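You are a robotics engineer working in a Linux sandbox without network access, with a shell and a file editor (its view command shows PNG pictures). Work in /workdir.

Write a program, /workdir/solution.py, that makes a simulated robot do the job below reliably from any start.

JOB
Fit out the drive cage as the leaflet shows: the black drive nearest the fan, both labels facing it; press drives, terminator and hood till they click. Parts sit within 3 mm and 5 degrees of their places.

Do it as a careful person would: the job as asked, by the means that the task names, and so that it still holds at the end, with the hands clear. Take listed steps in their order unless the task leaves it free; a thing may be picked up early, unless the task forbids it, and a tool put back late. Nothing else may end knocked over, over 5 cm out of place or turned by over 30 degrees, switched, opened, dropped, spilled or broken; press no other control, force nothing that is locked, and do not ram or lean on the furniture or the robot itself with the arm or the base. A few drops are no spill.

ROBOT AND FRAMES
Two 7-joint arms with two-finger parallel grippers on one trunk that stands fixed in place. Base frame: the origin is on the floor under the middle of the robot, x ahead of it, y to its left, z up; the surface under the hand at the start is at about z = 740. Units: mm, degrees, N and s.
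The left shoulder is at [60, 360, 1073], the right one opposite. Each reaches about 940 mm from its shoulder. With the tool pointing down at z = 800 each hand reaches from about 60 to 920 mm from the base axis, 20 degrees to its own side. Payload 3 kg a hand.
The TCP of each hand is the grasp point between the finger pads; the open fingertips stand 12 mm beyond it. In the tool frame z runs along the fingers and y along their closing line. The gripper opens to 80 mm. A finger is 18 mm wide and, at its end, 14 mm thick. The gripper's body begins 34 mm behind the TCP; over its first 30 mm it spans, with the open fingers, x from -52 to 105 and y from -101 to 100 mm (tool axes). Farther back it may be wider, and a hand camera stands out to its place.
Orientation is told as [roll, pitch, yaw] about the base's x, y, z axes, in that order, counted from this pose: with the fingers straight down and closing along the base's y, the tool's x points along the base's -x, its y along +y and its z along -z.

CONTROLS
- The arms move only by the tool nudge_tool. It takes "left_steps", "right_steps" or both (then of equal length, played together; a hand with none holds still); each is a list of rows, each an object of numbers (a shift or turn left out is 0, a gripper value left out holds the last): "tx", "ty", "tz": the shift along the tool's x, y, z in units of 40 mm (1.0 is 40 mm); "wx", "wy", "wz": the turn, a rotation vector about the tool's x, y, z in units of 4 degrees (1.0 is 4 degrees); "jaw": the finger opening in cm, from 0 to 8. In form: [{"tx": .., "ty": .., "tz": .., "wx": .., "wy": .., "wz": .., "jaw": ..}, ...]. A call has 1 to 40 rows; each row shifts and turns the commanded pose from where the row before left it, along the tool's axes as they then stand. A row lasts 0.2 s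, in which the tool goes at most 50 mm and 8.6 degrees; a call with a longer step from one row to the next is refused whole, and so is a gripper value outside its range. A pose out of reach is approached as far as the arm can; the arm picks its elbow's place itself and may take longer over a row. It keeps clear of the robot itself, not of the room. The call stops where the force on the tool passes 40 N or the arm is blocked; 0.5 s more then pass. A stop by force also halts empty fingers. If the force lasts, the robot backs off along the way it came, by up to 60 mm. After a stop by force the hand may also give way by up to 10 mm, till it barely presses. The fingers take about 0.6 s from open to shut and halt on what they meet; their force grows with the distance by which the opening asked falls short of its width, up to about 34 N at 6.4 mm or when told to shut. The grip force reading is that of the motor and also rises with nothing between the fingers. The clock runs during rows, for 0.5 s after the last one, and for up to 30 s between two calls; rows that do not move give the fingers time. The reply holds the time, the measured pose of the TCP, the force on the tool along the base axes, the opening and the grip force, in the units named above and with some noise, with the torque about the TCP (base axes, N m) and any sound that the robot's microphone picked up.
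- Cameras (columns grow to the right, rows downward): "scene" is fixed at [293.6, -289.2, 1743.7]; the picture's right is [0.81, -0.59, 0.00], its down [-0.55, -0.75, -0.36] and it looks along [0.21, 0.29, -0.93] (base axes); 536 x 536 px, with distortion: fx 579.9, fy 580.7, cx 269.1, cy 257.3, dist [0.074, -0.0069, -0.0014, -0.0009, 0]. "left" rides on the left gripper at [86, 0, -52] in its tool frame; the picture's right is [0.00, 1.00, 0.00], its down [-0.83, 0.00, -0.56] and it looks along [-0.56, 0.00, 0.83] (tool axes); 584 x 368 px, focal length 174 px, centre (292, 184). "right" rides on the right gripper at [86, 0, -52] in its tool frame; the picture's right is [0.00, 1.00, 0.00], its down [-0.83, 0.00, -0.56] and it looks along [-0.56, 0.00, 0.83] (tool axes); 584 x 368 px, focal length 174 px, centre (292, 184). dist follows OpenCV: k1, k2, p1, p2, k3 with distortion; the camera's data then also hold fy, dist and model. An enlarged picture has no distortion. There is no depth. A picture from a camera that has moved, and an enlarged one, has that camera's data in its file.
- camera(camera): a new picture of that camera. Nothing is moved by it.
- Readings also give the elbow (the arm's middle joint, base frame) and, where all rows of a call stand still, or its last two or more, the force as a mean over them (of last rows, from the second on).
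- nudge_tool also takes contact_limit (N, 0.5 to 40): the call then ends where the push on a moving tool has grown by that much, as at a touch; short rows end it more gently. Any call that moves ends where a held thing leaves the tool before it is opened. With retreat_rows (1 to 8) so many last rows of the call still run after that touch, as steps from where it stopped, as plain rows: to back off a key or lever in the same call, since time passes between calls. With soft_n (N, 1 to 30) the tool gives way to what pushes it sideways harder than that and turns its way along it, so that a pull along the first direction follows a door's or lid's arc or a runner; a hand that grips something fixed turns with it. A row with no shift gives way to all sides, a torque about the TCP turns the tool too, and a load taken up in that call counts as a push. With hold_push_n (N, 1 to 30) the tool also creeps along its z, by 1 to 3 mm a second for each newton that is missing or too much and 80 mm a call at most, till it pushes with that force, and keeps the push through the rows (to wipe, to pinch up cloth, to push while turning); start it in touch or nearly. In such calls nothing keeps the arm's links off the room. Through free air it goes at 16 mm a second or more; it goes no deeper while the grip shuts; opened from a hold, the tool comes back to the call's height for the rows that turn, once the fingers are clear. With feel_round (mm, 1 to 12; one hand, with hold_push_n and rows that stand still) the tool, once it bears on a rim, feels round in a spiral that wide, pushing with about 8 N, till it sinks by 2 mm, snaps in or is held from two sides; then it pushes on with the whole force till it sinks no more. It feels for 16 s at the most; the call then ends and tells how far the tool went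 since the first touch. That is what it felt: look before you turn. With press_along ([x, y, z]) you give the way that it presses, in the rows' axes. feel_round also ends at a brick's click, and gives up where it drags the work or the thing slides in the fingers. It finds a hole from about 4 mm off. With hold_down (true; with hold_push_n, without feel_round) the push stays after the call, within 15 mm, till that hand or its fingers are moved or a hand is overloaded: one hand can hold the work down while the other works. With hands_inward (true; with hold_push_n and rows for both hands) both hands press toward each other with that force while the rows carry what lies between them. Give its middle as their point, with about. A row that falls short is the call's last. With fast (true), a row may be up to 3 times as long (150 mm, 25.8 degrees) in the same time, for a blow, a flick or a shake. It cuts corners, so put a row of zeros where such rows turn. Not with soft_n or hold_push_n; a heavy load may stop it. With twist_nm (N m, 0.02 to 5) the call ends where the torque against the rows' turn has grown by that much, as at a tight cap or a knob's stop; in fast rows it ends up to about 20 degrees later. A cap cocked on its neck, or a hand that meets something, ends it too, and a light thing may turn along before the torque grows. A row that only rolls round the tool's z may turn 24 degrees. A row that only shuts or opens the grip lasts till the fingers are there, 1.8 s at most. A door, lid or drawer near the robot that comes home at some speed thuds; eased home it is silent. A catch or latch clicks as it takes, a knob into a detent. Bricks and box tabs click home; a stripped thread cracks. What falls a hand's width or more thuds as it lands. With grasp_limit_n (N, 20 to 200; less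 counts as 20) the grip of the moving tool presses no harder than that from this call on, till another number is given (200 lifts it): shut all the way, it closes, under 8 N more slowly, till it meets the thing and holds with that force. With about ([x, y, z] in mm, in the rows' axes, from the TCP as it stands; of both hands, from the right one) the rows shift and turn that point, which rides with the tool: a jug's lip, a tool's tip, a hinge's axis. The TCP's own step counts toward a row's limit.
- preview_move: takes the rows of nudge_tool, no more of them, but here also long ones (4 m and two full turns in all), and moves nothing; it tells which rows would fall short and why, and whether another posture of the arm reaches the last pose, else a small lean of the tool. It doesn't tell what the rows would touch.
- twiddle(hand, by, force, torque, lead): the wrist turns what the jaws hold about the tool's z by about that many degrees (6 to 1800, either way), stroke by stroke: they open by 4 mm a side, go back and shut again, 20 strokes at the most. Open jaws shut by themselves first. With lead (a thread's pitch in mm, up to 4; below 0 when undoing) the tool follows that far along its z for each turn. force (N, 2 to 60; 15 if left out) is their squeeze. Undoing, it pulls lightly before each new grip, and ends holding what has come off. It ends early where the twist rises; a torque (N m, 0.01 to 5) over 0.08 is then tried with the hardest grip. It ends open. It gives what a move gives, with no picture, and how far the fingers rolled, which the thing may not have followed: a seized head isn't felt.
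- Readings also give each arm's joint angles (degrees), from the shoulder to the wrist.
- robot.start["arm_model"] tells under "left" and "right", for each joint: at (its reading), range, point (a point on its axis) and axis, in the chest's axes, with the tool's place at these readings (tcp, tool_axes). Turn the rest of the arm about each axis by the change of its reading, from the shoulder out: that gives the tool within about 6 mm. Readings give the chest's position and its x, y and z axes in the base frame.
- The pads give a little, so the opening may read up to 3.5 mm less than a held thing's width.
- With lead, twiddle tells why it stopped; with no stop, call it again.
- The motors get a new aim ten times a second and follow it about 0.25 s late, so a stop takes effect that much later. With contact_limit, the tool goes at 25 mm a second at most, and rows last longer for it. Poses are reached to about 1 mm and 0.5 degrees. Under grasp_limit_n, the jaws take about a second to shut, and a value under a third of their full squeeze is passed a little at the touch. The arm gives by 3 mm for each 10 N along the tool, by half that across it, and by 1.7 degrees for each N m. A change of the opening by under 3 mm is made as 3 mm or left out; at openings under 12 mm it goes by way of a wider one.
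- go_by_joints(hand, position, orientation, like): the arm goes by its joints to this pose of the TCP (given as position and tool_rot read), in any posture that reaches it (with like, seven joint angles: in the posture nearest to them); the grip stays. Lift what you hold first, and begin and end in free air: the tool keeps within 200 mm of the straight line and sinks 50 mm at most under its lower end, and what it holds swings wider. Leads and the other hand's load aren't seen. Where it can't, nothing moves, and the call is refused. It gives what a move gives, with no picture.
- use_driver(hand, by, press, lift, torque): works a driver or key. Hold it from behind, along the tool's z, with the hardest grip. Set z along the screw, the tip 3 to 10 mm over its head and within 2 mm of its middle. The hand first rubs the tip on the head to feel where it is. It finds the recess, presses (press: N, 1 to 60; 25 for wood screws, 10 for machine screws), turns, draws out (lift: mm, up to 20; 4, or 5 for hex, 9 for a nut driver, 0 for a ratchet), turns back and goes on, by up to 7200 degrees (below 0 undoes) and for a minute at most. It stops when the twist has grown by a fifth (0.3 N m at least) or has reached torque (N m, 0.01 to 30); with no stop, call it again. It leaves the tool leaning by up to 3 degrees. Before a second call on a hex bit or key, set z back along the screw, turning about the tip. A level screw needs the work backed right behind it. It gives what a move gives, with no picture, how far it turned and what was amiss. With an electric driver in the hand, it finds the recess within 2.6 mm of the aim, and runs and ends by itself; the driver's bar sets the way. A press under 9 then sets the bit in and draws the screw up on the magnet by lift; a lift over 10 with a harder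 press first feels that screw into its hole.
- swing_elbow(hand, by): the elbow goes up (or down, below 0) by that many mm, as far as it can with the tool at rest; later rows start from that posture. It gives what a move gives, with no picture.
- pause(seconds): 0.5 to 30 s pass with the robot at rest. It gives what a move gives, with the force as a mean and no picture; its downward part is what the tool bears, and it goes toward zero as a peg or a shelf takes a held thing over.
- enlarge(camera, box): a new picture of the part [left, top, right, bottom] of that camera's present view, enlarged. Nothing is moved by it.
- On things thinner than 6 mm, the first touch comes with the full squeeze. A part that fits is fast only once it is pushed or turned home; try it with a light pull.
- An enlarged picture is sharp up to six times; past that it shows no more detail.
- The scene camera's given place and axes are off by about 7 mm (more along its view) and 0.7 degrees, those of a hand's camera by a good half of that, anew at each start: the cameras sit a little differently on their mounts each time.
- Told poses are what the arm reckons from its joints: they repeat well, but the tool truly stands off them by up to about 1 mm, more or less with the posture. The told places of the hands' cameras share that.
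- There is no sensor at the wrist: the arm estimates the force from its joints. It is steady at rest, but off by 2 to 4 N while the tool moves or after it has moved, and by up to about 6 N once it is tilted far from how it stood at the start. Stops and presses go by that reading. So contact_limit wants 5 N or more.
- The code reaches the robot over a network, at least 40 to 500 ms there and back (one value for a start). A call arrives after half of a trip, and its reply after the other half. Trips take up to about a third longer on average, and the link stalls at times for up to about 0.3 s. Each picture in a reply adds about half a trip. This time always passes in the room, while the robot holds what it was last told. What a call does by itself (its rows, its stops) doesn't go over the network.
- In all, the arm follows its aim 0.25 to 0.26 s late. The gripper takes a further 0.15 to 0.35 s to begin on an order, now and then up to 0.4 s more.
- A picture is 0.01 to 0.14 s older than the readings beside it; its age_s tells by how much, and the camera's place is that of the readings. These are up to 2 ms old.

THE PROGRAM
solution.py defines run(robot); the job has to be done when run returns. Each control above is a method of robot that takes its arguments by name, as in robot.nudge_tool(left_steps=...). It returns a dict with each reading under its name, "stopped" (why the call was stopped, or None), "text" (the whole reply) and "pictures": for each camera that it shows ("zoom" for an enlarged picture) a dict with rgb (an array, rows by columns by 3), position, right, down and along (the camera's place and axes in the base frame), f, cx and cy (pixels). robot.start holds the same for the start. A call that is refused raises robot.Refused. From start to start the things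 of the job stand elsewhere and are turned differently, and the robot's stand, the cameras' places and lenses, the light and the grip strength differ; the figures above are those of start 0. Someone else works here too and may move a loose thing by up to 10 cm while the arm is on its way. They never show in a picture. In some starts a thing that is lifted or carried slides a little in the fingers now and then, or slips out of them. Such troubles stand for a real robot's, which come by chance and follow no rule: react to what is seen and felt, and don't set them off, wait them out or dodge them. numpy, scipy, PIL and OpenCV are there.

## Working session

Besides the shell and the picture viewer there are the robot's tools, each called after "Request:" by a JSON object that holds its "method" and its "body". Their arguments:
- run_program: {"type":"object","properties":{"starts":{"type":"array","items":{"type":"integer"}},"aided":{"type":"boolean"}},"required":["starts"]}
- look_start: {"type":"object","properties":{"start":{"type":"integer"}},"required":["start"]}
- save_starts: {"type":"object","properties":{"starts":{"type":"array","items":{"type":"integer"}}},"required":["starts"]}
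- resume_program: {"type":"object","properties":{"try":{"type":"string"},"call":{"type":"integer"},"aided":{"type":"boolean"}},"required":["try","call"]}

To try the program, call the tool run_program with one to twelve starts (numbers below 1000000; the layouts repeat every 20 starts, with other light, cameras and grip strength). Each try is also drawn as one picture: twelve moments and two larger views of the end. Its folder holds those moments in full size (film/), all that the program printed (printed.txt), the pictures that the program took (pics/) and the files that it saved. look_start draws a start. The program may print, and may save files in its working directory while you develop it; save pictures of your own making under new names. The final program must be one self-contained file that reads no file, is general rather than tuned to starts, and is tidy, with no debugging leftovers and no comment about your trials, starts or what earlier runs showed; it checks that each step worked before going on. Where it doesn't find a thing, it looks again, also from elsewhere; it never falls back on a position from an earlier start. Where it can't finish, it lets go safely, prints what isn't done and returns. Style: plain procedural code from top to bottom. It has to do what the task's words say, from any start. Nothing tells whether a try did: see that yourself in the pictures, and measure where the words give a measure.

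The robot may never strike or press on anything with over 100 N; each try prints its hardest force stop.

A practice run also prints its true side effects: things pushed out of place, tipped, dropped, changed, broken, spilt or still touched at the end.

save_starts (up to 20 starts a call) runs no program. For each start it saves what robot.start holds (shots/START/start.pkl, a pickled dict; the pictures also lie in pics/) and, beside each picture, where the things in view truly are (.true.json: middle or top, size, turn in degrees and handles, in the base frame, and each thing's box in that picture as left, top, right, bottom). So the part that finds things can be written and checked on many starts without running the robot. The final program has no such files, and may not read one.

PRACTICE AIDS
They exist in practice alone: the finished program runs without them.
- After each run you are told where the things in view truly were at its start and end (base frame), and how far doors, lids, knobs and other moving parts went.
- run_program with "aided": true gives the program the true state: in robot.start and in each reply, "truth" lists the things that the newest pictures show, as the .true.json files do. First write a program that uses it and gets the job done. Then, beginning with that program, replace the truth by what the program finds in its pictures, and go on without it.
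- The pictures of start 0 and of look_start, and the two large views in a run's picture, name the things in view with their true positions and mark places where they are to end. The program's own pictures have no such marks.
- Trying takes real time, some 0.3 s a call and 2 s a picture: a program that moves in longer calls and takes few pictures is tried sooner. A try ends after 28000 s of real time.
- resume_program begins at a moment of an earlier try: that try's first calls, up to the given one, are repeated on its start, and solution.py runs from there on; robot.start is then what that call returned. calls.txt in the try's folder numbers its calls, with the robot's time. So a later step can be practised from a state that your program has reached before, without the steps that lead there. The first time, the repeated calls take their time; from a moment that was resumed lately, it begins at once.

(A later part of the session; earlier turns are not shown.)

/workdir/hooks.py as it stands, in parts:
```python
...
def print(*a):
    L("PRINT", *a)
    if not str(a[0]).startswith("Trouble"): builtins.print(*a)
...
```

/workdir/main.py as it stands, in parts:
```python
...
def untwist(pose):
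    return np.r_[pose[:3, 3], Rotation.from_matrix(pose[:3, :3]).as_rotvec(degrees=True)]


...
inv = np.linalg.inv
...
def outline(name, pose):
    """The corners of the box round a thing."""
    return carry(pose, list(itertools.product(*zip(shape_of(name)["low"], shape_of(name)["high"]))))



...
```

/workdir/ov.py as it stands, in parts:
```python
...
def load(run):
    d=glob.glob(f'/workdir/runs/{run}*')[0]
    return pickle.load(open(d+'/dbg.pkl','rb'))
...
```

```bash
cd /workdir && sed -n 1,260p p1_shapes.py
```

```text
"""Fit out the drive cage: rails, silver drive, black drive, fan, filter, terminator, hood.

Every thing is a small set of bevelled blocks. Its pose is found by laying the edges of these blocks on the
edges in the hand cameras' pictures. Poses are 4 x 4 matrices in the base frame; units are mm, degrees and N.
"""
import contextlib
import functools
import itertools

import cv2
import numpy as np
from scipy.optimize import least_squares, linear_sum_assignment
from scipy.spatial.transform import Rotation

# ---------------------------------------------------------------------------------------------- poses


def frame(at=(0, 0, 0), angles=(0, 0, 0)):
    pose = np.eye(4)
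    pose[:3, :3] = Rotation.from_euler("xyz", angles, degrees=True).as_matrix()
    pose[:3, 3] = at
    return pose


def twist(step):
    """The pose for a shift and a rotation vector."""
    pose = frame(step[:3])
    pose[:3, :3] = Rotation.from_rotvec(step[3:], degrees=True).as_matrix()
    return pose


def untwist(pose):
    return np.r_[pose[:3, 3], Rotation.from_matrix(pose[:3, :3]).as_rotvec(degrees=True)]


def raised(pose, by, up=(0, 0, 1)):
    return frame(np.multiply(by, up)) @ pose


def carry(pose, points):
    points = np.asarray(points, float)
    return points @ pose[..., :3, :3].swapaxes(-1, -2) + (pose[:, None, :3, 3] if pose.ndim > 2 else pose[:3, 3])


def unit(vectors):
    return vectors / np.maximum(np.linalg.norm(vectors, axis=-1, keepdims=True), 1e-9)


def dot(first, second):
    return (first * second).sum(-1, keepdims=True)


def wrap(angle):
    return (angle + 180) % 360 - 180


def heading(pose):
    return np.degrees(np.arctan2(pose[..., 1, 0], pose[..., 0, 0]))


inv = np.linalg.inv
DOWN, HALF_TURN = frame(angles=(0, 180, 0)), frame(angles=(0, 0, 180))
LOT = np.random.default_rng(0)

# --------------------------------------------------------------------------------------------- shapes

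TABLE = 740.0
GREY, SLATE, CREAM, WHITE = (175, 175, 175), (85, 85, 90), (190, 186, 165), (210, 207, 195)
GREEN, STEEL, ORANGE, BLACK = (60, 85, 68), (105, 135, 155), (150, 78, 42), (50, 50, 51)
SILVER, TEAL, NAVY, PAPER = (185, 185, 185), (75, 145, 130), (85, 110, 155), (235, 232, 225)
MESH, BOARD = (120, 121, 124), (48, 115, 66)


def block(x, y, z, colour, bevel=(0, 0, 0, 0), rise=0):
    """A box; over its top `rise` mm the sides at x[0], x[1], y[0] and y[1] draw in by `bevel`."""
    inset = [*(bevel[:2] if x[0] < x[1] else bevel[1::-1]), *(bevel[2:] if y[0] < y[1] else bevel[:1:-1])]
    body = [[*sorted(x), *sorted(y), z[0], z[1] - rise, 0, 0, 0, 0, *colour]]
    return body + ([[*sorted(x), *sorted(y), z[1] - rise, z[1], *inset, *colour]] if rise else [])


def slab(size, z, colour, at=(0, 0)):
    return block(at[0] + np.array([-.5, .5]) * size[0], at[1] + np.array([-.5, .5]) * size[1], z, colour)


def walls(outer, inner, z, colour, at=(0, 0), bevel=0, rise=0):
    (x, y), (a, b), (c, d) = at, np.divide(outer, 2), np.divide(inner, 2)
    blocks = []
    for s in (-1, 1):
        blocks += block((x + s * c, x + s * a), (y - b, y + b), z, colour, (0, bevel, bevel, bevel), rise)
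        blocks += block((x - a, x + a), (y + s * d, y + s * b), z, colour, (bevel, bevel, 0, bevel), rise)
    return blocks


def cage_blocks():
    """The origin is on the table under the middle of the drive well; the fan is towards -y."""
    blocks = slab((220, 178), (0, 6), SLATE, (25, -32)) + slab((111.2, 94), (6, 12), GREEN)
    blocks += walls((117.3, 100), (111.2, 93.8), (6, 144.9), CREAM, bevel=1.3, rise=2)
    blocks += walls((124.2, 107), (116, 99), (133.8, 136.8), CREAM)
    for bay in (-25, 25):
        blocks += walls((64.7, 25.7), (47, 8), (12, 19.2), SLATE, (0, bay + 5.2))
        for s, t in itertools.product((-1, 1), (-1, 1)):
            blocks += block((s * 44.5, s * 55.6), (bay + t * 16.9, bay + t * 19.7), (12, 143.9), SLATE,
                            (0, 0, 1.2, 0), 2)
            blocks += block((s * 44.5, s * 47), (bay + t * 14.4, bay + t * 16.9), (12, 143.9), SLATE,
                            (0, 1.2, 0, 0), 2)
    for s in (-1, 1):
        blocks += block((s * 40.4, s * 43.6), (-50, -93.3), (6, 109.7), SLATE, (1.25, 0, 0, 0), 2)
        for y, bevel in (((-50, -54.6), (0, 1.25)), ((-80.3, -83.5), (1, 1)), ((-90.1, -93.3), (1.25, 0))):
            blocks += block((s * 35.6, s * 40.4), y, (44.7, 109.7), SLATE, (0, 0, *bevel), 2)
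    blocks += block((-40.4, 40.4), (-93.3, -50), (39, 44.7), SLATE)
    blocks += slab((26, 61.8), (6, 11.5), GREEN, (108.2, -87))
    blocks += walls((14.7, 48.9), (8, 42.2), (11.5, 21.5), WHITE, (108.2, -87))
    return blocks + slab((70.3, 13.2), (6, 6.3), WHITE, (0, -108)) + slab((44.2, 8.2), (6, 6.3), WHITE, (108.2, -46.9))


def rail_holder_blocks():
    blocks = slab((210.3, 180), (0, 8.6), STEEL) + block((-103.2, 103.2), (85.4, 89.1), (8.6, 26.9), STEEL)
    for x in (-78.3, -26.1, 26.1, 78.3):
        blocks += walls((14.9, 39.9), (10.1, 35.2), (8.6, 43.2), STEEL, (x, 38.1))
    blocks += walls((87.4, 32.1), (83, 27.7), (8.6, 23.1), STEEL, (-52.2, -50.2))
    return blocks + walls((87.4, 12.6), (83, 8.2), (8.6, 31.1), STEEL, (52.2, -50.2))


def drive_holder_blocks():
    blocks = slab((200, 250.5), (0, 8.2), STEEL) + block((-98.2, 98.2), (120.7, 124.4), (8.2, 26.2), STEEL)
    for y in (24.1, 84.3):
        blocks += walls((109.1, 33.5), (104.2, 28.4), (8.2, 48.7), STEEL, (-30.1, y))
    return blocks + walls((16.7, 51.3), (7.8, 42.6), (8.2, 17.7), STEEL, (72.2, -40.1))


def rail_blocks():
    """The groove opens towards +x."""
    blocks = block((-4, 0), (-13.4, 13.4), (0, 146), ORANGE, (0, 2.2, 1.4, 1.4), 3.6)
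    for s in (-1, 1):
        blocks += block((-4, 4), (s * 13.4, s * 16.5), (0, 127.8), ORANGE, (0, 0, 2, 0), 2.3)
    return blocks


def drive_blocks(colour):
    """The label faces -y; the plug hangs below the origin."""
    return (slab((101.6, 26), (0, 147), colour) + block((-39.1, 39.1), (-13.1, -13), (33.8, 134), PAPER)
            + block((-42.5, 42.5), (13, 13.1), (5, 81), BOARD) + slab((46, 7), (-7, 0), BLACK, (0, 5.2)))


def filter_blocks():
    blocks = slab((80, 6), (0, 7), WHITE) + slab((80, 6), (73, 80), WHITE) + slab((29.6, 5.7), (80, 102), WHITE)
    for x, width in ((-36.5, 7), (-11, 2), (11, 2), (36.5, 7)):
        blocks += slab((width, 6), (7, 73), WHITE, (x, 0))
    return blocks + slab((66, 4), (7, 73), MESH)


def solid(blocks):
    """The faces of the blocks as planes, and points along the edges that stand out, with their directions."""
    rows = np.array(blocks, float)
    corners = np.array([[(b[i] + k * (1 - 2 * i) * b[6 + i], b[2 + j] + k * (1 - 2 * j) * b[8 + j], b[4 + k])
                         for k, j, i in itertools.product((0, 1), repeat=3)] for b in rows])
    normals = np.zeros((len(rows), 6, 3))
    for side in range(6):
        normals[:, side, side // 2] = 2 * (side % 2) - 1
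    normals[:, :4, 2] = rows[:, 6:10] / (rows[:, 5] - rows[:, 4])[:, None]
    normals = unit(normals)
    shape = dict(normals=normals, offsets=np.einsum("bfc,bkc->bfk", normals, corners).max(2), colours=rows[:, 10:],
                 lows=corners.min(1), highs=corners.max(1), low=corners.min((0, 1)), high=corners.max((0, 1)))
    points, along = [], []
    for box, (a, bit) in itertools.product(corners, itertools.product(range(8), (1, 2, 4))):
        edge = box[a | bit] - box[a]
        length = np.linalg.norm(edge)
        if length > 1.2:
            count = max(1, int(length / (1.5 + length / 60)))
            points += [box[a] + edge * (i + .5) / count for i in range(count)]
            along += [edge / length] * count
    points, along = np.array(points), np.array(along)
    u = unit(np.cross(along, (.37, .51, .77)))
    buried = sum(distance(shape, points + .03 * (np.cos(a) * u + np.sin(a) * np.cross(along, u))) < 0
                 for a in np.arange(24) * np.pi / 12)
    return dict(shape, points=points[buried < 12], along=along[buried < 12])


def distance(shape, points):
    """About how far the points lie outside the shape."""
    above = shape["normals"].transpose(1, 0, 2) @ points.T - shape["offsets"].T[:, :, None]
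    return above.max(0).min(0)


@functools.cache
def gripper(opening):
    """The hand with its camera and fingers, in the tool frame; all but the fingers with some room to spare."""
    blocks = (block((-57, -25), (-23, 23), (-83, -42), GREY)
              + block((25, 80), (-9, 9), (-108, -67), GREY) + block((69, 113), (-19, 19), (-91, -46), GREY)
              + slab((100, 100), (-250, -105), GREY) + slab((64, 204), (-148, -105), GREY))
    return solid(blocks + hand_blocks(opening, 0))


def hand_blocks(opening, margin):
    """The palm and the fingers, which show in the hand camera's pictures."""
    blocks = slab((54, 208), (-105, -33), GREY)
    for s in (-1, 1):
        pad, back = s * (opening / 2 - margin / 3), s * (opening / 2 + 14.5 + margin)
        blocks += block((-9 - margin, 9 + margin), (pad, back), (-10, 12 + margin), BLACK)
        blocks += block((-10.5 - margin, 10.5 + margin), (pad + s * 6, back + s * 14.5), (-36, -8), GREY,
                        (0, 0, 0, 13), 16)
    return blocks


SHAPES = {
    "cage": solid(cage_blocks()),
    "rail holder": solid(rail_holder_blocks()),
    "drive holder": solid(drive_holder_blocks()),
    "rail": solid(rail_blocks()),
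    "silver drive": solid(drive_blocks(SILVER)),
    "black drive": solid(drive_blocks(BLACK)),
    "fan": solid(slab((80.4, 25.2), (0, 79.3), BLACK) + slab((29.8, 10.9), (79.3, 101.5), BLACK)),
    "filter": solid(filter_blocks()),
    "terminator": solid(slab((15, 47.1), (0, 30.6), TEAL) + slab((5.7, 39.7), (-6.2, 0), SILVER)),
    "hood": solid(walls((124, 106.8), (118, 100.8), (0, 32), NAVY) + slab((124, 106.8), (32, 34.3), NAVY)
                  + slab((58.2, 11.8), (34.3, 53.6), BLACK)),
}


STOCK = {
    "rail holder": {**{f"rail {i + 1}": frame((x, 38.1, 9.6), (0, 0, 180 * (x > 0)))
                       for i, x in enumerate((-78.3, -26.1, 26.1, 78.3))},
                    "fan": frame((-52.2, -50.2, 9.6)), "filter": frame((52.2, -50.2, 9.6))},
    "drive holder": {"silver drive": frame((-30.1, 84.3, 17.6)), "black drive": frame((-30.1, 24.1, 17.6)),
                     "terminator": frame((72.2, -40.1, 19.4)), "hood": frame((-30, -65, 9.4))},
}


def joined(pieces):
    """One shape made of several, each with its pose."""
    normals = [shape["normals"] @ pose[:3, :3].T for shape, pose in pieces]
    offsets = [shape["offsets"] + turned @ pose[:3, 3] for turned, (shape, pose) in zip(normals, pieces)]
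    points = np.concatenate([carry(pose, shape["points"]) for shape, pose in pieces])
    return dict(normals=np.concatenate(normals), offsets=np.concatenate(offsets),
                points=points, low=points.min(0), high=points.max(0),
                along=np.concatenate([shape["along"] @ pose[:3, :3].T for shape, pose in pieces]),
                colours=np.concatenate([shape["colours"] for shape, _ in pieces]))


def kind(name):
    return name.rstrip(" 1234")


def shape_of(name):
    return SHAPES[kind(name)]


def standing(pose, height=TABLE):
    """The pose, set upright at this height."""
    return frame((*pose[:2, 3], height), (0, 0, heading(pose)))


def middle_of(shape):
    return (shape["low"] + shape["high"]) / 2


def outline(name, pose):
    """The corners of the box round a thing."""
    return carry(pose, list(itertools.product(*zip(shape_of(name)["low"], shape_of(name)["high"]))))
```

```bash
cd /workdir && cat > ms.py <<'E'
import pickle,glob,sys,numpy as np
from main import *
TN = {'rail':'guide rail','fan':'fan cassette','filter':'dust filter','terminator':'terminator','hood':'cage hood','black drive':'black disk drive','silver drive':'silver disk drive'}
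np.set_printoptions(precision=1,suppress=True,linewidth=200)
rows=[]
for d in sorted(glob.glob('runs/0[34]*_start*')):
    if int(d[5:8])<33: continue
    try: D=pickle.load(open(d+'/dbg.pkl','rb'))
    except Exception: continue
    F=D['fits'];i=0
    while i<len(F)-2:
        if all(F[i+k]['who']=='measure' and F[i+k]['pics']==F[i]['pics'] and F[i+k]['name']==F[i]['name'] for k in range(3)):
            g=F[i:i+3];P=D['pics'][g[0]['pics'][0]];T=[t for t in P.get('truth') or [] if t['name']==TN[g[0]['name']] and 'centre' in t]
            if T and abs(g[0]['spread'][0]-.8)<.01:
                n=g[0]['name'];cs=[outline(n,x['pose']).mean(0) for x in g];c0=outline(n,g[0]['guess']).mean(0)
                t=min(T,key=lambda t:np.linalg.norm(cs[0]-t['centre']))
                R=g[0]['axes'][:3,:3]
                errs=[(c-t['centre'])@R for c in cs];w=int(np.argmax([x['share']-.05*np.sqrt(k) for k,x in enumerate(g)]))
                rows.append((d[5:],i,n,w,[x['share'] for x in g],errs,(c0-t['centre'])@R,t.get('tilt'),[untwist(inv(g[0]['axes'])@x['pose']@inv(x['guess'])@g[0]['axes'])[4] for x in g]))
            i+=3
        else: i+=1
pickle.dump(rows,open('ms.pkl','wb'))
print(len(rows))
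for r in rows:
    e=[np.hypot(x[0],x[2]) for x in r[5]]
    if r[3]==2 or (e[r[3]]>2.2):
        print(r[0],r[1],r[2],'win',r[3],np.round(r[4],2).tolist(),'guess',r[6],'errs',*r[5],'turn',round(r[8][2],1),'tilt',r[7])
E
OMP_NUM_THREADS=1 python3 ms.py | cut -c1-200 | head -90
```

```text
767
037_start126 119 fan win 0 [0.88, 0.88, 0.88] guess [-1.3  0.5 -0.9] errs [-2.2  0.6 -0.3] [-2.2  0.6 -0.3] [-2.2  0.6 -0.3] turn 0.4 tilt 1
037_start131 151 terminator win 0 [0.84, 0.84, 0.84] guess [-0.3 -0.9  1. ] errs [ 2.1 -0.2  1.4] [ 2.1 -0.2  1.4] [ 2.1 -0.2  1.4] turn -0.3 tilt 2
037_start132 135 fan win 0 [0.81, 0.81, 0.82] guess [0.3 0.1 0.1] errs [-2.2  1.1  0.4] [-2.2  1.1  0.4] [-2.2  1.1  0.4] turn 0.5 tilt 0
044_start141 194 silver drive win 0 [0.83, 0.83, 0.83] guess [3. 0. 1.] errs [2.3 0.4 0.4] [2.3 0.4 0.3] [2.3 0.4 0.4] turn 0.8 tilt 0
045_start158 29 rail win 0 [0.6, 0.6, 0.61] guess [1.1 0.9 1.7] errs [ 2.2 -0.3  0.6] [ 1.6 -0.2 -0.2] [ 1.8 -0.3  0.1] turn 0.1 tilt 0
045_start158 33 rail win 0 [0.57, 0.55, 0.57] guess [1.4 0.8 2.6] errs [ 3.1 -0.5  1.3] [ 1.9 -0.7 -0.3] [ 2.1 -0.7 -0.1] turn 0.1 tilt 0
045_start158 62 rail win 0 [0.61, 0.64, 0.63] guess [ 1.1 -0.8  2.9] errs [ 2.2 -1.   1.8] [ 1.1 -1.1 -0.1] [ 1.2 -1.1 -0. ] turn 0.2 tilt 0
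045_start163 147 terminator win 0 [0.68, 0.69, 0.7] guess [6.  1.  3.1] errs [3.3 0.3 1.5] [3.2 0.3 1.5] [2.9 0.3 1.4] turn 0.4 tilt 1
045_start163 151 terminator win 0 [0.68, 0.69, 0.7] guess [5.2 0.1 3.5] errs [2.9 0.1 1.6] [2.8 0.1 1.5] [2.5 0.1 1.4] turn 0.6 tilt 0
045_start163 164 terminator win 0 [0.77, 0.77, 0.78] guess [ 3.1 -0.2  2.3] errs [2.7 0.6 1.8] [2.7 0.6 1.7] [2.6 0.5 1.7] turn -1.4 tilt 2
046_start167 193 terminator win 0 [0.72, 0.72, 0.75] guess [ 0.9 -0.5  2.6] errs [ 2.2 -0.8  1.1] [ 2.1 -0.8  1.1] [ 2.  -0.7  1.1] turn -1.8 tilt 1
048_start236 85 silver drive win 0 [0.89, 0.89, 0.89] guess [-0.4  0.7  0.1] errs [-2.3  0.7  0.1] [-2.3  0.6  0.1] [-2.3  0.7  0.1] turn -0.1 tilt 0
048_start236 99 black drive win 1 [0.27, 0.81, 0.81] guess [-1.5  0.7 11.3] errs [-1.5  0.1 10.8] [-2.6  0.7  0.2] [-2.6  0.7  0.2] turn -0.1 tilt 1
048_start236 103 black drive win 0 [0.75, 0.75, 0.75] guess [-2.4  0.9  0.4] errs [-2.5  0.7  0. ] [-2.6  0.7  0. ] [-2.6  0.7  0. ] turn 0.1 tilt 0
048_start239 57 rail win 2 [0.74, 0.73, 0.82] guess [ 1.2 -0.6  0.1] errs [ 0.1 -1.2  0. ] [ 0.1 -1.2 -0. ] [-3.2 -1.5 -2.4] turn -2.0 tilt 1
048_start239 61 rail win 0 [0.9, 0.89, 0.86] guess [-2.9 -1.3 -2.8] errs [-2.8 -1.1 -3. ] [-2.8 -1.1 -3. ] [-2.9 -1.1 -3. ] turn -0.2 tilt 2
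048_start239 65 rail win 0 [0.79, 0.81, 0.81] guess [-2.8 -0.8 -3. ] errs [-2.8 -0.7 -3.3] [-2.9 -0.7 -3.3] [-2.9 -0.7 -3.3] turn -0.1 tilt 2
048_start239 69 rail win 0 [0.82, 0.81, 0.81] guess [-2.8 -1.4 -2.8] errs [-3.3 -1.6 -2.6] [-3.3 -1.5 -2.6] [-3.4 -1.5 -2.6] turn 0.1 tilt 2
048_start239 73 rail win 0 [0.86, 0.86, 0.86] guess [-1.6 -1.3 -2.6] errs [-3.  -0.8 -2.7] [-3.  -0.8 -2.7] [-3.2 -0.8 -2.8] turn 0.4 tilt 2
048_start239 77 rail win 0 [0.93, 0.92, 0.93] guess [-1.8 -0.8 -2.9] errs [-3.3 -0.6 -3.2] [-3.4 -0.6 -3.3] [-3.7 -0.7 -3.4] turn 0.4 tilt 3
048_start239 81 rail win 0 [0.82, 0.81, 0.82] guess [-1.8 -0.9 -2.8] errs [-3.9 -0.6 -3.2] [-4.1 -0.6 -3.3] [-4.4 -0.6 -3.4] turn 0.6 tilt 3
048_start239 85 rail win 0 [0.96, 0.95, 0.93] guess [-0.6 -1.3 -2.8] errs [-3.6 -1.1 -3.2] [-3.8 -1.1 -3.4] [-4.3 -1.1 -3.6] turn 1.0 tilt 3
048_start239 89 rail win 0 [0.87, 0.85, 0.82] guess [-4.7 -0.3 -1.4] errs [-3.  -0.1 -2.5] [-4.3 -0.1 -3.9] [-4.9 -0.1 -4.2] turn -0.9 tilt 2
048_start239 93 rail win 0 [0.85, 0.86, 0.86] guess [-4.6 -1.5 -1.6] errs [-3.1 -0.8 -2.2] [-4.3 -0.8 -3.8] [-4.8 -0.8 -4. ] turn -0.8 tilt 2
048_start239 97 rail win 0 [0.81, 0.81, 0.83] guess [-4.8 -1.1 -1.7] errs [-3.3 -0.5 -2.2] [-4.6 -0.5 -4.3] [-0.7 -0.5 -1.3] turn 1.7 tilt 2
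048_start239 101 rail win 0 [0.76, 0.74, 0.75] guess [-4.6 -1.7 -1.8] errs [-3.5 -1.1 -2.8] [-4.5 -1.2 -3.8] [-5.4 -1.2 -4.5] turn -0.7 tilt 3
048_start239 105 rail win 0 [0.86, 0.85, 0.84] guess [-4.8 -0.8 -1.2] errs [-3.7 -0.3 -1.5] [-4.9 -0.3 -3.5] [-5.8 -0.4 -4. ] turn -0.8 tilt 3
048_start239 109 rail win 0 [0.77, 0.77, 0.81] guess [-4.4 -0.7 -1.2] errs [-3.7 -0.3 -1.4] [-4.3 -0.3 -2.7] [-1.4 -0.2 -0.7] turn 1.8 tilt 3
048_start239 113 rail win 0 [0.73, 0.74, 0.76] guess [-3.4 -0.7 -1.2] errs [-2.4 -0.5 -1.5] [-3.7 -0.5 -3.6] [-4.5 -0.6 -4.1] turn -0.6 tilt 3
048_start239 117 rail win 0 [0.77, 0.78, 0.8] guess [-3.7 -1.2 -1.9] errs [-3.4 -0.7 -1.9] [-4.7 -0.7 -4.2] [-1.  -0.6 -1.5] turn 2.1 tilt 3
```

```bash
cd /workdir && cat > ms2.py <<'E'
import pickle,numpy as np
np.set_printoptions(precision=1,suppress=True,linewidth=200)
rows=pickle.load(open('ms.pkl','rb'))
for r in rows:
    if r[3]==1 or (r[7] or 0)>=2 and '239' not in r[0]:
        print(r[0],r[1],r[2],'win',r[3],np.round(r[4],2).tolist(),'guess',r[6],'errs',*r[5],'turn',round(r[8][2],1),'tilt',r[7])
import collections
print(collections.Counter((r[2],r[3]) for r in rows))
for n in sorted({r[2] for r in rows}):
    E=np.array([r[5][r[3]] for r in rows if r[2]==n and '239' not in r[0]]);G=np.array([r[6] for r in rows if r[2]==n and '239' not in r[0]]);print(n,len(E),E.mean(0),E.std(0),'guess',G.mean(0),G.std(0))
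E
python3 ms2.py | cut -c1-200; grep -h "TROUBLE in install" runs/04[3-8]*/log.txt runs/037*/log.txt 2>/dev/null | sed 's/.*install//; s/rail [0-9]/rail/' | sort | uniq -c | sort -rn | head -30
```

```text
033_start112 29 rail win 1 [0.49, 0.67, 0.43] guess [-0.   2.9 13.9] errs [-1.3 -0.2 13.8] [-0.5 -0.7  0. ] [-4.   0.1 15.6] turn 6.1 tilt 3
033_start112 43 rail win 1 [0.6, 0.69, 0.68] guess [-1.1  0.8  2.8] errs [-0.5 -0.1  2.6] [-1.  -0.2 -0.3] [-1.  -0.2 -0.3] turn -0.1 tilt 1
033_start113 52 rail win 1 [0.53, 0.66, 0.65] guess [-0.8 -2.1  4.4] errs [-0.4 -1.1  4.5] [-0.7 -1.   0.2] [-0.6 -1.   0.4] turn 0.3 tilt 1
033_start113 56 rail win 1 [0.53, 0.64, 0.63] guess [-0.3 -1.3  5.3] errs [ 0.6 -0.6  5.4] [-0.1 -0.6  1.1] [ 0.6 -0.6  2. ] turn 0.7 tilt 1
033_start114 29 rail win 1 [0.58, 0.75, 0.75] guess [-0.1 -0.4  3.2] errs [ 0.6 -0.1  2.9] [-0.  -0.1 -0.1] [-0.  -0.1 -0.1] turn 0.1 tilt 1
033_start121 61 rail win 1 [0.53, 0.62, 0.63] guess [-0.1 -1.1  8.3] errs [-1.2 -0.6  8.4] [-0.1 -0.5  0. ] [-0.6 -0.5 -0.4] turn -0.6 tilt 1
037_start124 153 terminator win 0 [0.65, 0.65, 0.64] guess [ 0.6 -0.5  0.6] errs [-0.4  0.4  1.1] [-0.4  0.4  1.1] [-0.3  0.4  1.1] turn 1.0 tilt 2
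037_start124 157 terminator win 0 [0.64, 0.64, 0.64] guess [ 0.3 -0.6  0.7] errs [-0.7  0.3  0.8] [-0.7  0.3  0.8] [-0.6  0.3  0.8] turn 1.4 tilt 2
037_start125 155 terminator win 0 [0.66, 0.65, 0.66] guess [0.9 0.9 1.7] errs [1.1 0.1 1.4] [1.1 0.1 1.4] [1.1 0.1 1.4] turn 0.8 tilt 2
037_start127 150 terminator win 0 [0.64, 0.64, 0.64] guess [1.1 0.  2.1] errs [ 0.2 -0.3  1.2] [ 0.  -0.3  1.1] [-0.  -0.3  1.1] turn -0.6 tilt 2
037_start127 154 terminator win 0 [0.57, 0.57, 0.56] guess [ 0.5 -0.3  1.2] errs [-0.1 -0.6  1. ] [-0.1 -0.6  1. ] [-0.1 -0.6  1. ] turn -0.5 tilt 2
037_start128 147 terminator win 0 [0.72, 0.72, 0.7] guess [ 0.3 -0.2  1.3] errs [0.5 0.1 1.4] [0.5 0.1 1.4] [0.6 0.1 1.5] turn 0.6 tilt 2
037_start128 151 terminator win 0 [0.62, 0.62, 0.62] guess [-0.4 -0.7  0.6] errs [ 0.1 -0.3  1. ] [ 0.1 -0.3  1. ] [ 0.1 -0.3  1. ] turn 1.1 tilt 2
037_start129 43 rail win 1 [0.61, 0.69, 0.66] guess [-0.5  0.8  3.6] errs [ 0.4 -0.5  3.3] [-0.1 -0.5  0.8] [ 0.4 -0.6  1.3] turn 1.0 tilt 1
037_start129 47 rail win 1 [0.59, 0.67, 0.67] guess [-0.6  0.4  3.2] errs [ 0.3 -0.7  3. ] [-0.1 -0.7  0.4] [ 0.4 -0.8  1. ] turn 0.9 tilt 0
037_start129 179 terminator win 0 [0.74, 0.74, 0.74] guess [ 1.3 -0.7  1.9] errs [ 0.4 -0.2  1.1] [ 0.3 -0.3  1.1] [ 0.3 -0.3  1.1] turn 1.1 tilt 3
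037_start129 183 terminator win 0 [0.78, 0.77, 0.77] guess [ 0.5 -1.   1.4] errs [ 0.3 -0.6  0.7] [ 0.3 -0.6  0.7] [ 0.3 -0.6  0.7] turn 1.1 tilt 2
037_start130 71 rail win 1 [0.68, 0.75, 0.76] guess [-0.5 -0.5  2.5] errs [-0.   0.2  2.4] [-0.5  0.1 -0.5] [-0.3  0.2 -0.3] turn 0.2 tilt 0
037_start130 93 silver drive win 1 [0.39, 0.85, 0.85] guess [2.1 0.5 8.3] errs [2.2 0.5 8. ] [1.1 0.8 0.1] [1.1 0.8 0.1] turn 0.1 tilt 0
037_start130 155 terminator win 0 [0.71, 0.72, 0.71] guess [1.5 0.4 2.1] errs [0.9 0.4 1.4] [0.9 0.4 1.4] [0.9 0.4 1.4] turn 0.9 tilt 2
037_start131 147 terminator win 0 [0.84, 0.84, 0.82] guess [-0.4 -0.2  0.8] errs [1.5 0.5 0.8] [1.5 0.5 0.8] [1.6 0.5 0.9] turn -0.0 tilt 2
037_start131 151 terminator win 0 [0.84, 0.84, 0.84] guess [-0.3 -0.9  1. ] errs [ 2.1 -0.2  1.4] [ 2.1 -0.2  1.4] [ 2.1 -0.2  1.4] turn -0.3 tilt 2
037_start132 165 terminator win 0 [0.77, 0.77, 0.77] guess [0.4 0.1 0.7] errs [-0.7 -0.8  0.7] [-0.7 -0.8  0.7] [-0.8 -0.8  0.7] turn -0.2 tilt 2
037_start132 169 terminator win 0 [0.77, 0.77, 0.77] guess [ 1.3 -0.4  0.8] errs [-0.2 -0.9  1.1] [-0.2 -0.9  1.1] [-0.3 -0.9  1.1] turn -0.0 tilt 3
037_start133 147 terminator win 0 [0.67, 0.66, 0.67] guess [-0.6 -0.6  0.5] errs [-0.2 -1.2  1.3] [-0.2 -1.2  1.4] [-0.2 -1.2  1.3] turn 1.1 tilt 2
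037_start133 164 terminator win 0 [0.78, 0.78, 0.78] guess [ 0.2 -0.4  0.5] errs [ 0.1 -0.8  0.4] [ 0.1 -0.8  0.4] [ 0.1 -0.8  0.4] turn -0.6 tilt 2
037_start134 150 terminator win 0 [0.8, 0.8, 0.8] guess [0.1 0.1 1. ] errs [1.1 0.2 0.6] [1.1 0.2 0.6] [1.1 0.2 0.6] turn -0.2 tilt 2
037_start134 154 terminator win 0 [0.72, 0.72, 0.72] guess [-0.2  0.1  1.4] errs [0.6 0.2 1.2] [0.6 0.2 1.2] [0.6 0.2 1.2] turn -0.4 tilt 2
037_start135 29 rail win 1 [0.61, 0.74, 0.72] guess [-0.3  0.6  6.1] errs [0.2 0.1 5.4] [-1.3 -0.  -0. ] [-1.3 -0.  -0.1] turn 0.6 tilt 1
037_start135 85 silver drive win 1 [0.41, 0.8, 0.79] guess [-0.2 -1.2 12. ] errs [ 0.4  0.6 11.4] [-0.3 -0.5  0.5] [-0.3 -0.5  0.5] turn 0.1 tilt 0
039_start220 43 rail win 1 [0.59, 0.74, 0.72] guess [0.2 0.7 7.2] errs [1.  0.8 7.1] [-0.4  1.   0.3] [-0.2  0.6  0.6] turn 0.5 tilt 1
039_start220 129 fan win 1 [0.44, 0.82, 0.82] guess [-1.6 -0.4  6.7] errs [0.1 1.  5.5] [-0.7  1.3 -0.2] [-0.6  1.3 -0.2] turn 0.3 tilt 1
039_start220 161 terminator win 0 [0.77, 0.77, 0.76] guess [1.2 0.8 1.2] errs [-0.1 -0.3  1.1] [-0.1 -0.3  1.1] [-0.1 -0.3  1.1] turn 0.5 tilt 2
039_start220 165 terminator win 0 [0.71, 0.71, 0.71] guess [ 1.2 -0.1  1.8] errs [-0.2 -1.   1.7] [-0.2 -1.   1.7] [-0.1 -1.   1.7] turn 0.9 tilt 2
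039_start220 178 terminator win 0 [0.74, 0.74, 0.77] guess [ 0.9 -0.4  2.3] errs [ 0.7 -0.6  1.6] [ 0.7 -0.6  1.6] [ 0.6 -0.6  1.5] turn -2.0 tilt 2
045_start152 57 rail win 1 [0.13, 0.8, 0.62] guess [ 0.6 -3.9 11.6] errs [ 0.6 -2.8 12. ] [-1.   0.6 -0.8] [-6.   0.1  8.5] turn 2.8 tilt 3
045_start152 166 terminator win 0 [0.79, 0.79, 0.8] guess [0.7 0.7 0.6] errs [-0.9  1.  -0.1] [-0.9  1.  -0.1] [-1.   1.  -0.2] turn -1.2 tilt 2
045_start152 170 terminator win 0 [0.72, 0.73, 0.75] guess [0.4 0.6 0.8] errs [-0.4  0.9 -0.1] [-0.5  0.9 -0.1] [-0.5  0.9 -0.1] turn -1.3 tilt 3
045_start153 164 terminator win 0 [0.74, 0.74, 0.76] guess [ 1.  -0.4  1.2] errs [ 0.9 -0.4  0.5] [ 0.8 -0.4  0.5] [ 0.7 -0.4  0.4] turn -2.4 tilt 2
045_start154 150 terminator win 0 [0.69, 0.7, 0.7] guess [ 1.1 -0.6  0.9] errs [-0.7 -0.   0.7] [-0.7 -0.   0.7] [-0.8 -0.1  0.6] turn -0.2 tilt 2
045_start154 154 terminator win 0 [0.67, 0.68, 0.68] guess [ 0.8 -1.   0.5] errs [-0.7 -1.   0.1] [-0.7 -1.   0.1] [-0.8 -1.   0.1] turn -0.0 tilt 2
045_start155 147 terminator win 0 [0.64, 0.64, 0.64] guess [0.1 0.  1.6] errs [1.1 0.6 1.5] [1.1 0.6 1.5] [1.1 0.6 1.5] turn 0.7 tilt 2
045_start155 151 terminator win 0 [0.64, 0.64, 0.64] guess [0.3 0.1 1.1] errs [1.4 0.8 0.6] [1.4 0.8 0.6] [1.4 0.8 0.6] turn 0.1 tilt 2
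045_start156 147 terminator win 0 [0.78, 0.78, 0.78] guess [ 1.7 -0.4  1.3] errs [-1.2 -0.2  1.1] [-1.2 -0.2  1.1] [-1.3 -0.2  1.1] turn -0.2 tilt 2
045_start156 151 terminator win 0 [0.73, 0.73, 0.73] guess [ 1.8 -0.4  1.4] errs [-0.5 -0.3  1.3] [-0.5 -0.3  1.3] [-0.6 -0.3  1.3] turn -0.1 tilt 2
045_start157 151 terminator win 0 [0.59, 0.59, 0.57] guess [ 1.6 -0.3  1.3] errs [ 0.9 -1.2  1.4] [ 0.9 -1.2  1.3] [ 0.8 -1.2  1.3] turn -0.7 tilt 2
045_start157 155 terminator win 0 [0.6, 0.6, 0.6] guess [0.9 0.1 0.8] errs [ 0.4 -0.9  0.8] [ 0.4 -0.9  0.7] [ 0.4 -0.9  0.8] turn -0.1 tilt 2
045_start158 58 rail win 1 [0.62, 0.67, 0.67] guess [ 1.1 -0.7  2.8] errs [ 1.6 -0.9  2.7] [ 1.2 -0.9  0.1] [ 1.2 -0.9  0.1] turn 0.2 tilt 1
045_start158 94 rail win 1 [0.5, 0.61, 0.62] guess [-0.  -1.1  3.8] errs [ 1.6 -0.7  3.5] [ 0.9 -0.7 -0.8] [ 1.1 -0.7 -0.7] turn 0.0 tilt 1
045_start158 176 terminator win 0 [0.69, 0.69, 0.69] guess [ 1.5 -0.3  1.3] errs [0.5 0.4 1.1] [0.5 0.4 1.1] [0.5 0.4 1.1] turn 0.4 tilt 2
045_start159 166 terminator win 0 [0.77, 0.77, 0.77] guess [ 1.2 -0.3  1.2] errs [-0.9  0.2  1.4] [-0.9  0.2  1.4] [-1.   0.1  1.3] turn -0.2 tilt 2
045_start159 170 terminator win 0 [0.73, 0.73, 0.74] guess [ 0.9 -0.5  1.4] errs [-0.7 -0.2  1.6] [-0.7 -0.2  1.6] [-0.8 -0.2  1.6] turn -0.1 tilt 2
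045_start160 57 rail win 0 [0.75, 0.73, 0.75] guess [2.  0.2 0.3] errs [-0.1  0.2  0. ] [-0.2  0.2 -0.1] [-0.2  0.2 -0.1] turn 1.5 tilt 2
045_start160 147 terminator win 0 [0.8, 0.8, 0.8] guess [-0.  -0.5  0.7] errs [ 1.  -0.   0.7] [ 1.  -0.   0.7] [ 1.  -0.   0.7] turn 0.4 tilt 2
045_start160 151 terminator win 0 [0.73, 0.73, 0.73] guess [0.6 0.1 0.9] errs [1.5 0.2 0.8] [1.5 0.2 0.8] [1.7 0.2 0.9] turn 1.2 tilt 2
045_start160 160 terminator win 0 [0.83, 0.83, 0.83] guess [ 0.5 -0.1  0.8] errs [0.5 0.2 0.6] [0.5 0.2 0.6] [0.5 0.2 0.6] turn -0.3 tilt 2
045_start160 164 terminator win 0 [0.84, 0.84, 0.84] guess [-0.  -0.6  1.4] errs [ 0.5 -0.2  1.3] [ 0.5 -0.2  1.3] [ 0.5 -0.2  1.3] turn -0.2 tilt 2
045_start161 147 terminator win 0 [0.78, 0.78, 0.78] guess [1.4 0.3 0.9] errs [0.9 0.2 0.5] [0.9 0.2 0.5] [0.9 0.2 0.5] turn 0.8 tilt 2
045_start161 151 terminator win 0 [0.59, 0.59, 0.58] guess [ 2.1 -0.4  1.2] errs [ 1.5 -1.   1.1] [ 1.5 -1.   1.1] [ 1.6 -1.   1.1] turn 1.0 tilt 2
045_start162 150 terminator win 0 [0.74, 0.74, 0.73] guess [2.3 0.6 0.5] errs [ 1.5 -0.1  0.3] [ 1.5 -0.1  0.3] [ 1.6 -0.1  0.3] turn 2.2 tilt 3
045_start162 154 terminator win 0 [0.68, 0.68, 0.67] guess [1.4 0.6 0.5] errs [ 0.6 -0.5  0.5] [ 0.6 -0.6  0.5] [ 0.7 -0.5  0.6] turn 2.1 tilt 2
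045_start163 164 terminator win 0 [0.77, 0.77, 0.78] guess [ 3.1 -0.2  2.3] errs [2.7 0.6 1.8] [2.7 0.6 1.7] [2.6 0.5 1.7] turn -1.4 tilt 2
046_start166 58 rail win 1 [0.57, 0.76, 0.74] guess [ 0.1 -1.6  8.2] errs [ 1.5 -0.4  7.4] [-0.5 -0.4  0.2] [-0.4 -0.4  0.5] turn 0.5 tilt 1
046_start167 50 rail win 1 [0.54, 0.65, 0.66] guess [-0.5  0.4  7.6] errs [1.  0.4 7. ] [-0.3  0.4  1.6] [-0.2  0.4  1.8] turn 0.2 tilt 0
046_start167 189 terminator win 0 [0.8, 0.8, 0.8] guess [ 0.9 -0.8  2.1] errs [ 1.9 -1.3  0.4] [ 1.8 -1.3  0.3] [ 1.7 -1.3  0.4] turn -1.8 tilt 2
046_start167 206 terminator win 0 [0.66, 0.66, 0.67] guess [-0.4 -0.6  1.1] errs [-0.4 -0.5  1.4] [-0.4 -0.5  1.4] [-0.4 -0.5  1.4] turn -1.1 tilt 2
046_start167 210 terminator win 0 [0.48, 0.49, 0.46] guess [-0.6  0.2  1.3] errs [-0.   0.2  1.5] [-0.   0.2  1.5] [0.4 0.3 1.5] turn 3.8 tilt 3
046_start169 242 terminator win 0 [0.74, 0.74, 0.74] guess [ 0.9 -0.4  1.5] errs [-0.4 -0.2  1.1] [-0.4 -0.2  1.1] [-0.4 -0.2  1.1] turn 0.0 tilt 2
046_start171 62 rail win 0 [0.77, 0.76, 0.75] guess [ 2.3 -0.1  1.9] errs [-0.3  0.2  1.6] [-0.4  0.2  1.6] [-0.1  0.2  2. ] turn 2.0 tilt 2
048_start231 43 rail win 1 [0.59, 0.75, 0.75] guess [-0.3 -1.1  4.2] errs [0.2 0.3 4.2] [-0.4  0.3 -0.3] [-0.3  0.3 -0.1] turn 0.4 tilt 1
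048_start231 134 filter win 1 [0.43, 0.83, 0.83] guess [-1.4 -0.6 14.3] errs [ 0.6  0.4 14.5] [ 0.4  0.3 -0.2] [ 0.5  0.3 -0.1] turn 0.7 tilt 0
048_start231 150 terminator win 0 [0.72, 0.72, 0.73] guess [1.  0.3 0.4] errs [ 1.  -0.4  0.8] [ 1.1 -0.4  0.8] [ 1.1 -0.4  0.8] turn 0.6 tilt 2
048_start236 71 rail win 1 [0.63, 0.71, 0.72] guess [-0.2 -0.5  4. ] errs [1.5 0.3 4.1] [1.1 0.3 0.2] [1.6 0.3 0.9] turn 0.1 tilt 1
048_start236 99 black drive win 1 [0.27, 0.81, 0.81] guess [-1.5  0.7 11.3] errs [-1.5  0.1 10.8] [-2.6  0.7  0.2] [-2.6  0.7  0.2] turn -0.1 tilt 1
048_start236 151 terminator win 0 [0.81, 0.81, 0.82] guess [0.5 0.1 2. ] errs [-1.   0.6  1.3] [-1.1  0.6  1.3] [-1.2  0.5  1.2] turn -0.7 tilt 2
048_start238 29 rail win 1 [0.47, 0.59, 0.59] guess [-1.9 -0.3  8.3] errs [ 0.5 -0.2  7.9] [-1.  -0.2  1.2] [-0.6 -0.2  1.6] turn 0.2 tilt 0
048_start238 85 silver drive win 1 [0.51, 0.84, 0.83] guess [-0.2  0.6  6.4] errs [0.9 0.5 4. ] [ 0.6  0.8 -0. ] [ 0.6  0.8 -0. ] turn 0.4 tilt 0
048_start238 147 terminator win 0 [0.71, 0.71, 0.72] guess [0.3 0.5 1.1] errs [1.  0.7 0.8] [0.9 0.7 0.8] [0.9 0.7 0.8] turn -0.7 tilt 2
048_start238 151 terminator win 0 [0.8, 0.8, 0.8] guess [-0.1  0.2  1.7] errs [1.  0.7 1. ] [0.9 0.7 1. ] [0.9 0.7 1. ] turn -0.5 tilt 2
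Counter({('rail', 0): 318, ('silver drive', 0): 106, ('terminator', 0): 78, ('fan', 0): 69, ('black drive', 0): 61, ('filter', 0): 59, ('hood', 0): 50, ('rail', 1): 19, ('silver drive', 1): 3, ('fan',
black drive 60 [-0.2  0.  -0. ] [0.9 0.8 0.4] guess [-0.1 -0.1 -0. ] [0.8 0.5 1.6]
fan 66 [-0.8  0.3  0. ] [0.7 0.7 0.4] guess [-0.7  0.1 -0.3] [0.7 0.5 1. ]
filter 58 [-0.1  0.2  0.3] [0.8 0.8 0.5] guess [-0.   0.1  0.1] [0.8 0.5 2. ]
hood 48 [ 0.3 -0.  -0.4] [0.8 0.6 0.4] guess [ 0.1  0.  -0.1] [0.7 0.4 1. ]
rail 316 [-0.3  0.2  0.2] [0.7 0.7 0.5] guess [-0.5  0.   0.4] [0.8 0.7 1.8]
silver drive 107 [0.6 0.2 0.4] [1.  0.6 0.4] guess [ 1.1 -0.   0.8] [1.  0.5 1.6]
terminator 74 [ 0.5 -0.2  1. ] [1.  0.6 0.4] guess [ 0.9 -0.1  1.3] [1.1 0.4 0.7]
     20  the rail slipped out of the fingers
     14  the silver drive slipped out of the fingers
     14  no arm can bring the terminator to its place
     13  the black drive slipped out of the fingers
     12  the hood slipped out of the fingers
     11  the silver drive was not found
      9  the terminator slipped out of the fingers
      9  the filter slipped out of the fingers
      8  the fan slipped out of the fingers
      8  no arm can bring the rail to its place
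      7  no arm can bring the silver drive to its place
      6  the filter lay where no hand could take it
      6  the black drive lay where no hand could take it
      5  the silver drive lay where no hand could take it
      5  the right arm did not arrive (out of reach)
      4  the terminator was not found
      4  the silver drive does not go home
      4  the hood was not found
      4  the hood is not where it was
      4  the fan was not found
      4  the fan lay where no hand could take it
      2  the terminator does not go home
      2  the right hand met something on its way down
      2  the rail lay where no hand could take it
      2  the left hand met something on its way down
      2  the fingers missed the rail
      2  the fingers missed the hood
      2  the fingers missed the filter
      2  the filter was not found
      2  no arm can bring the black drive to its place
```

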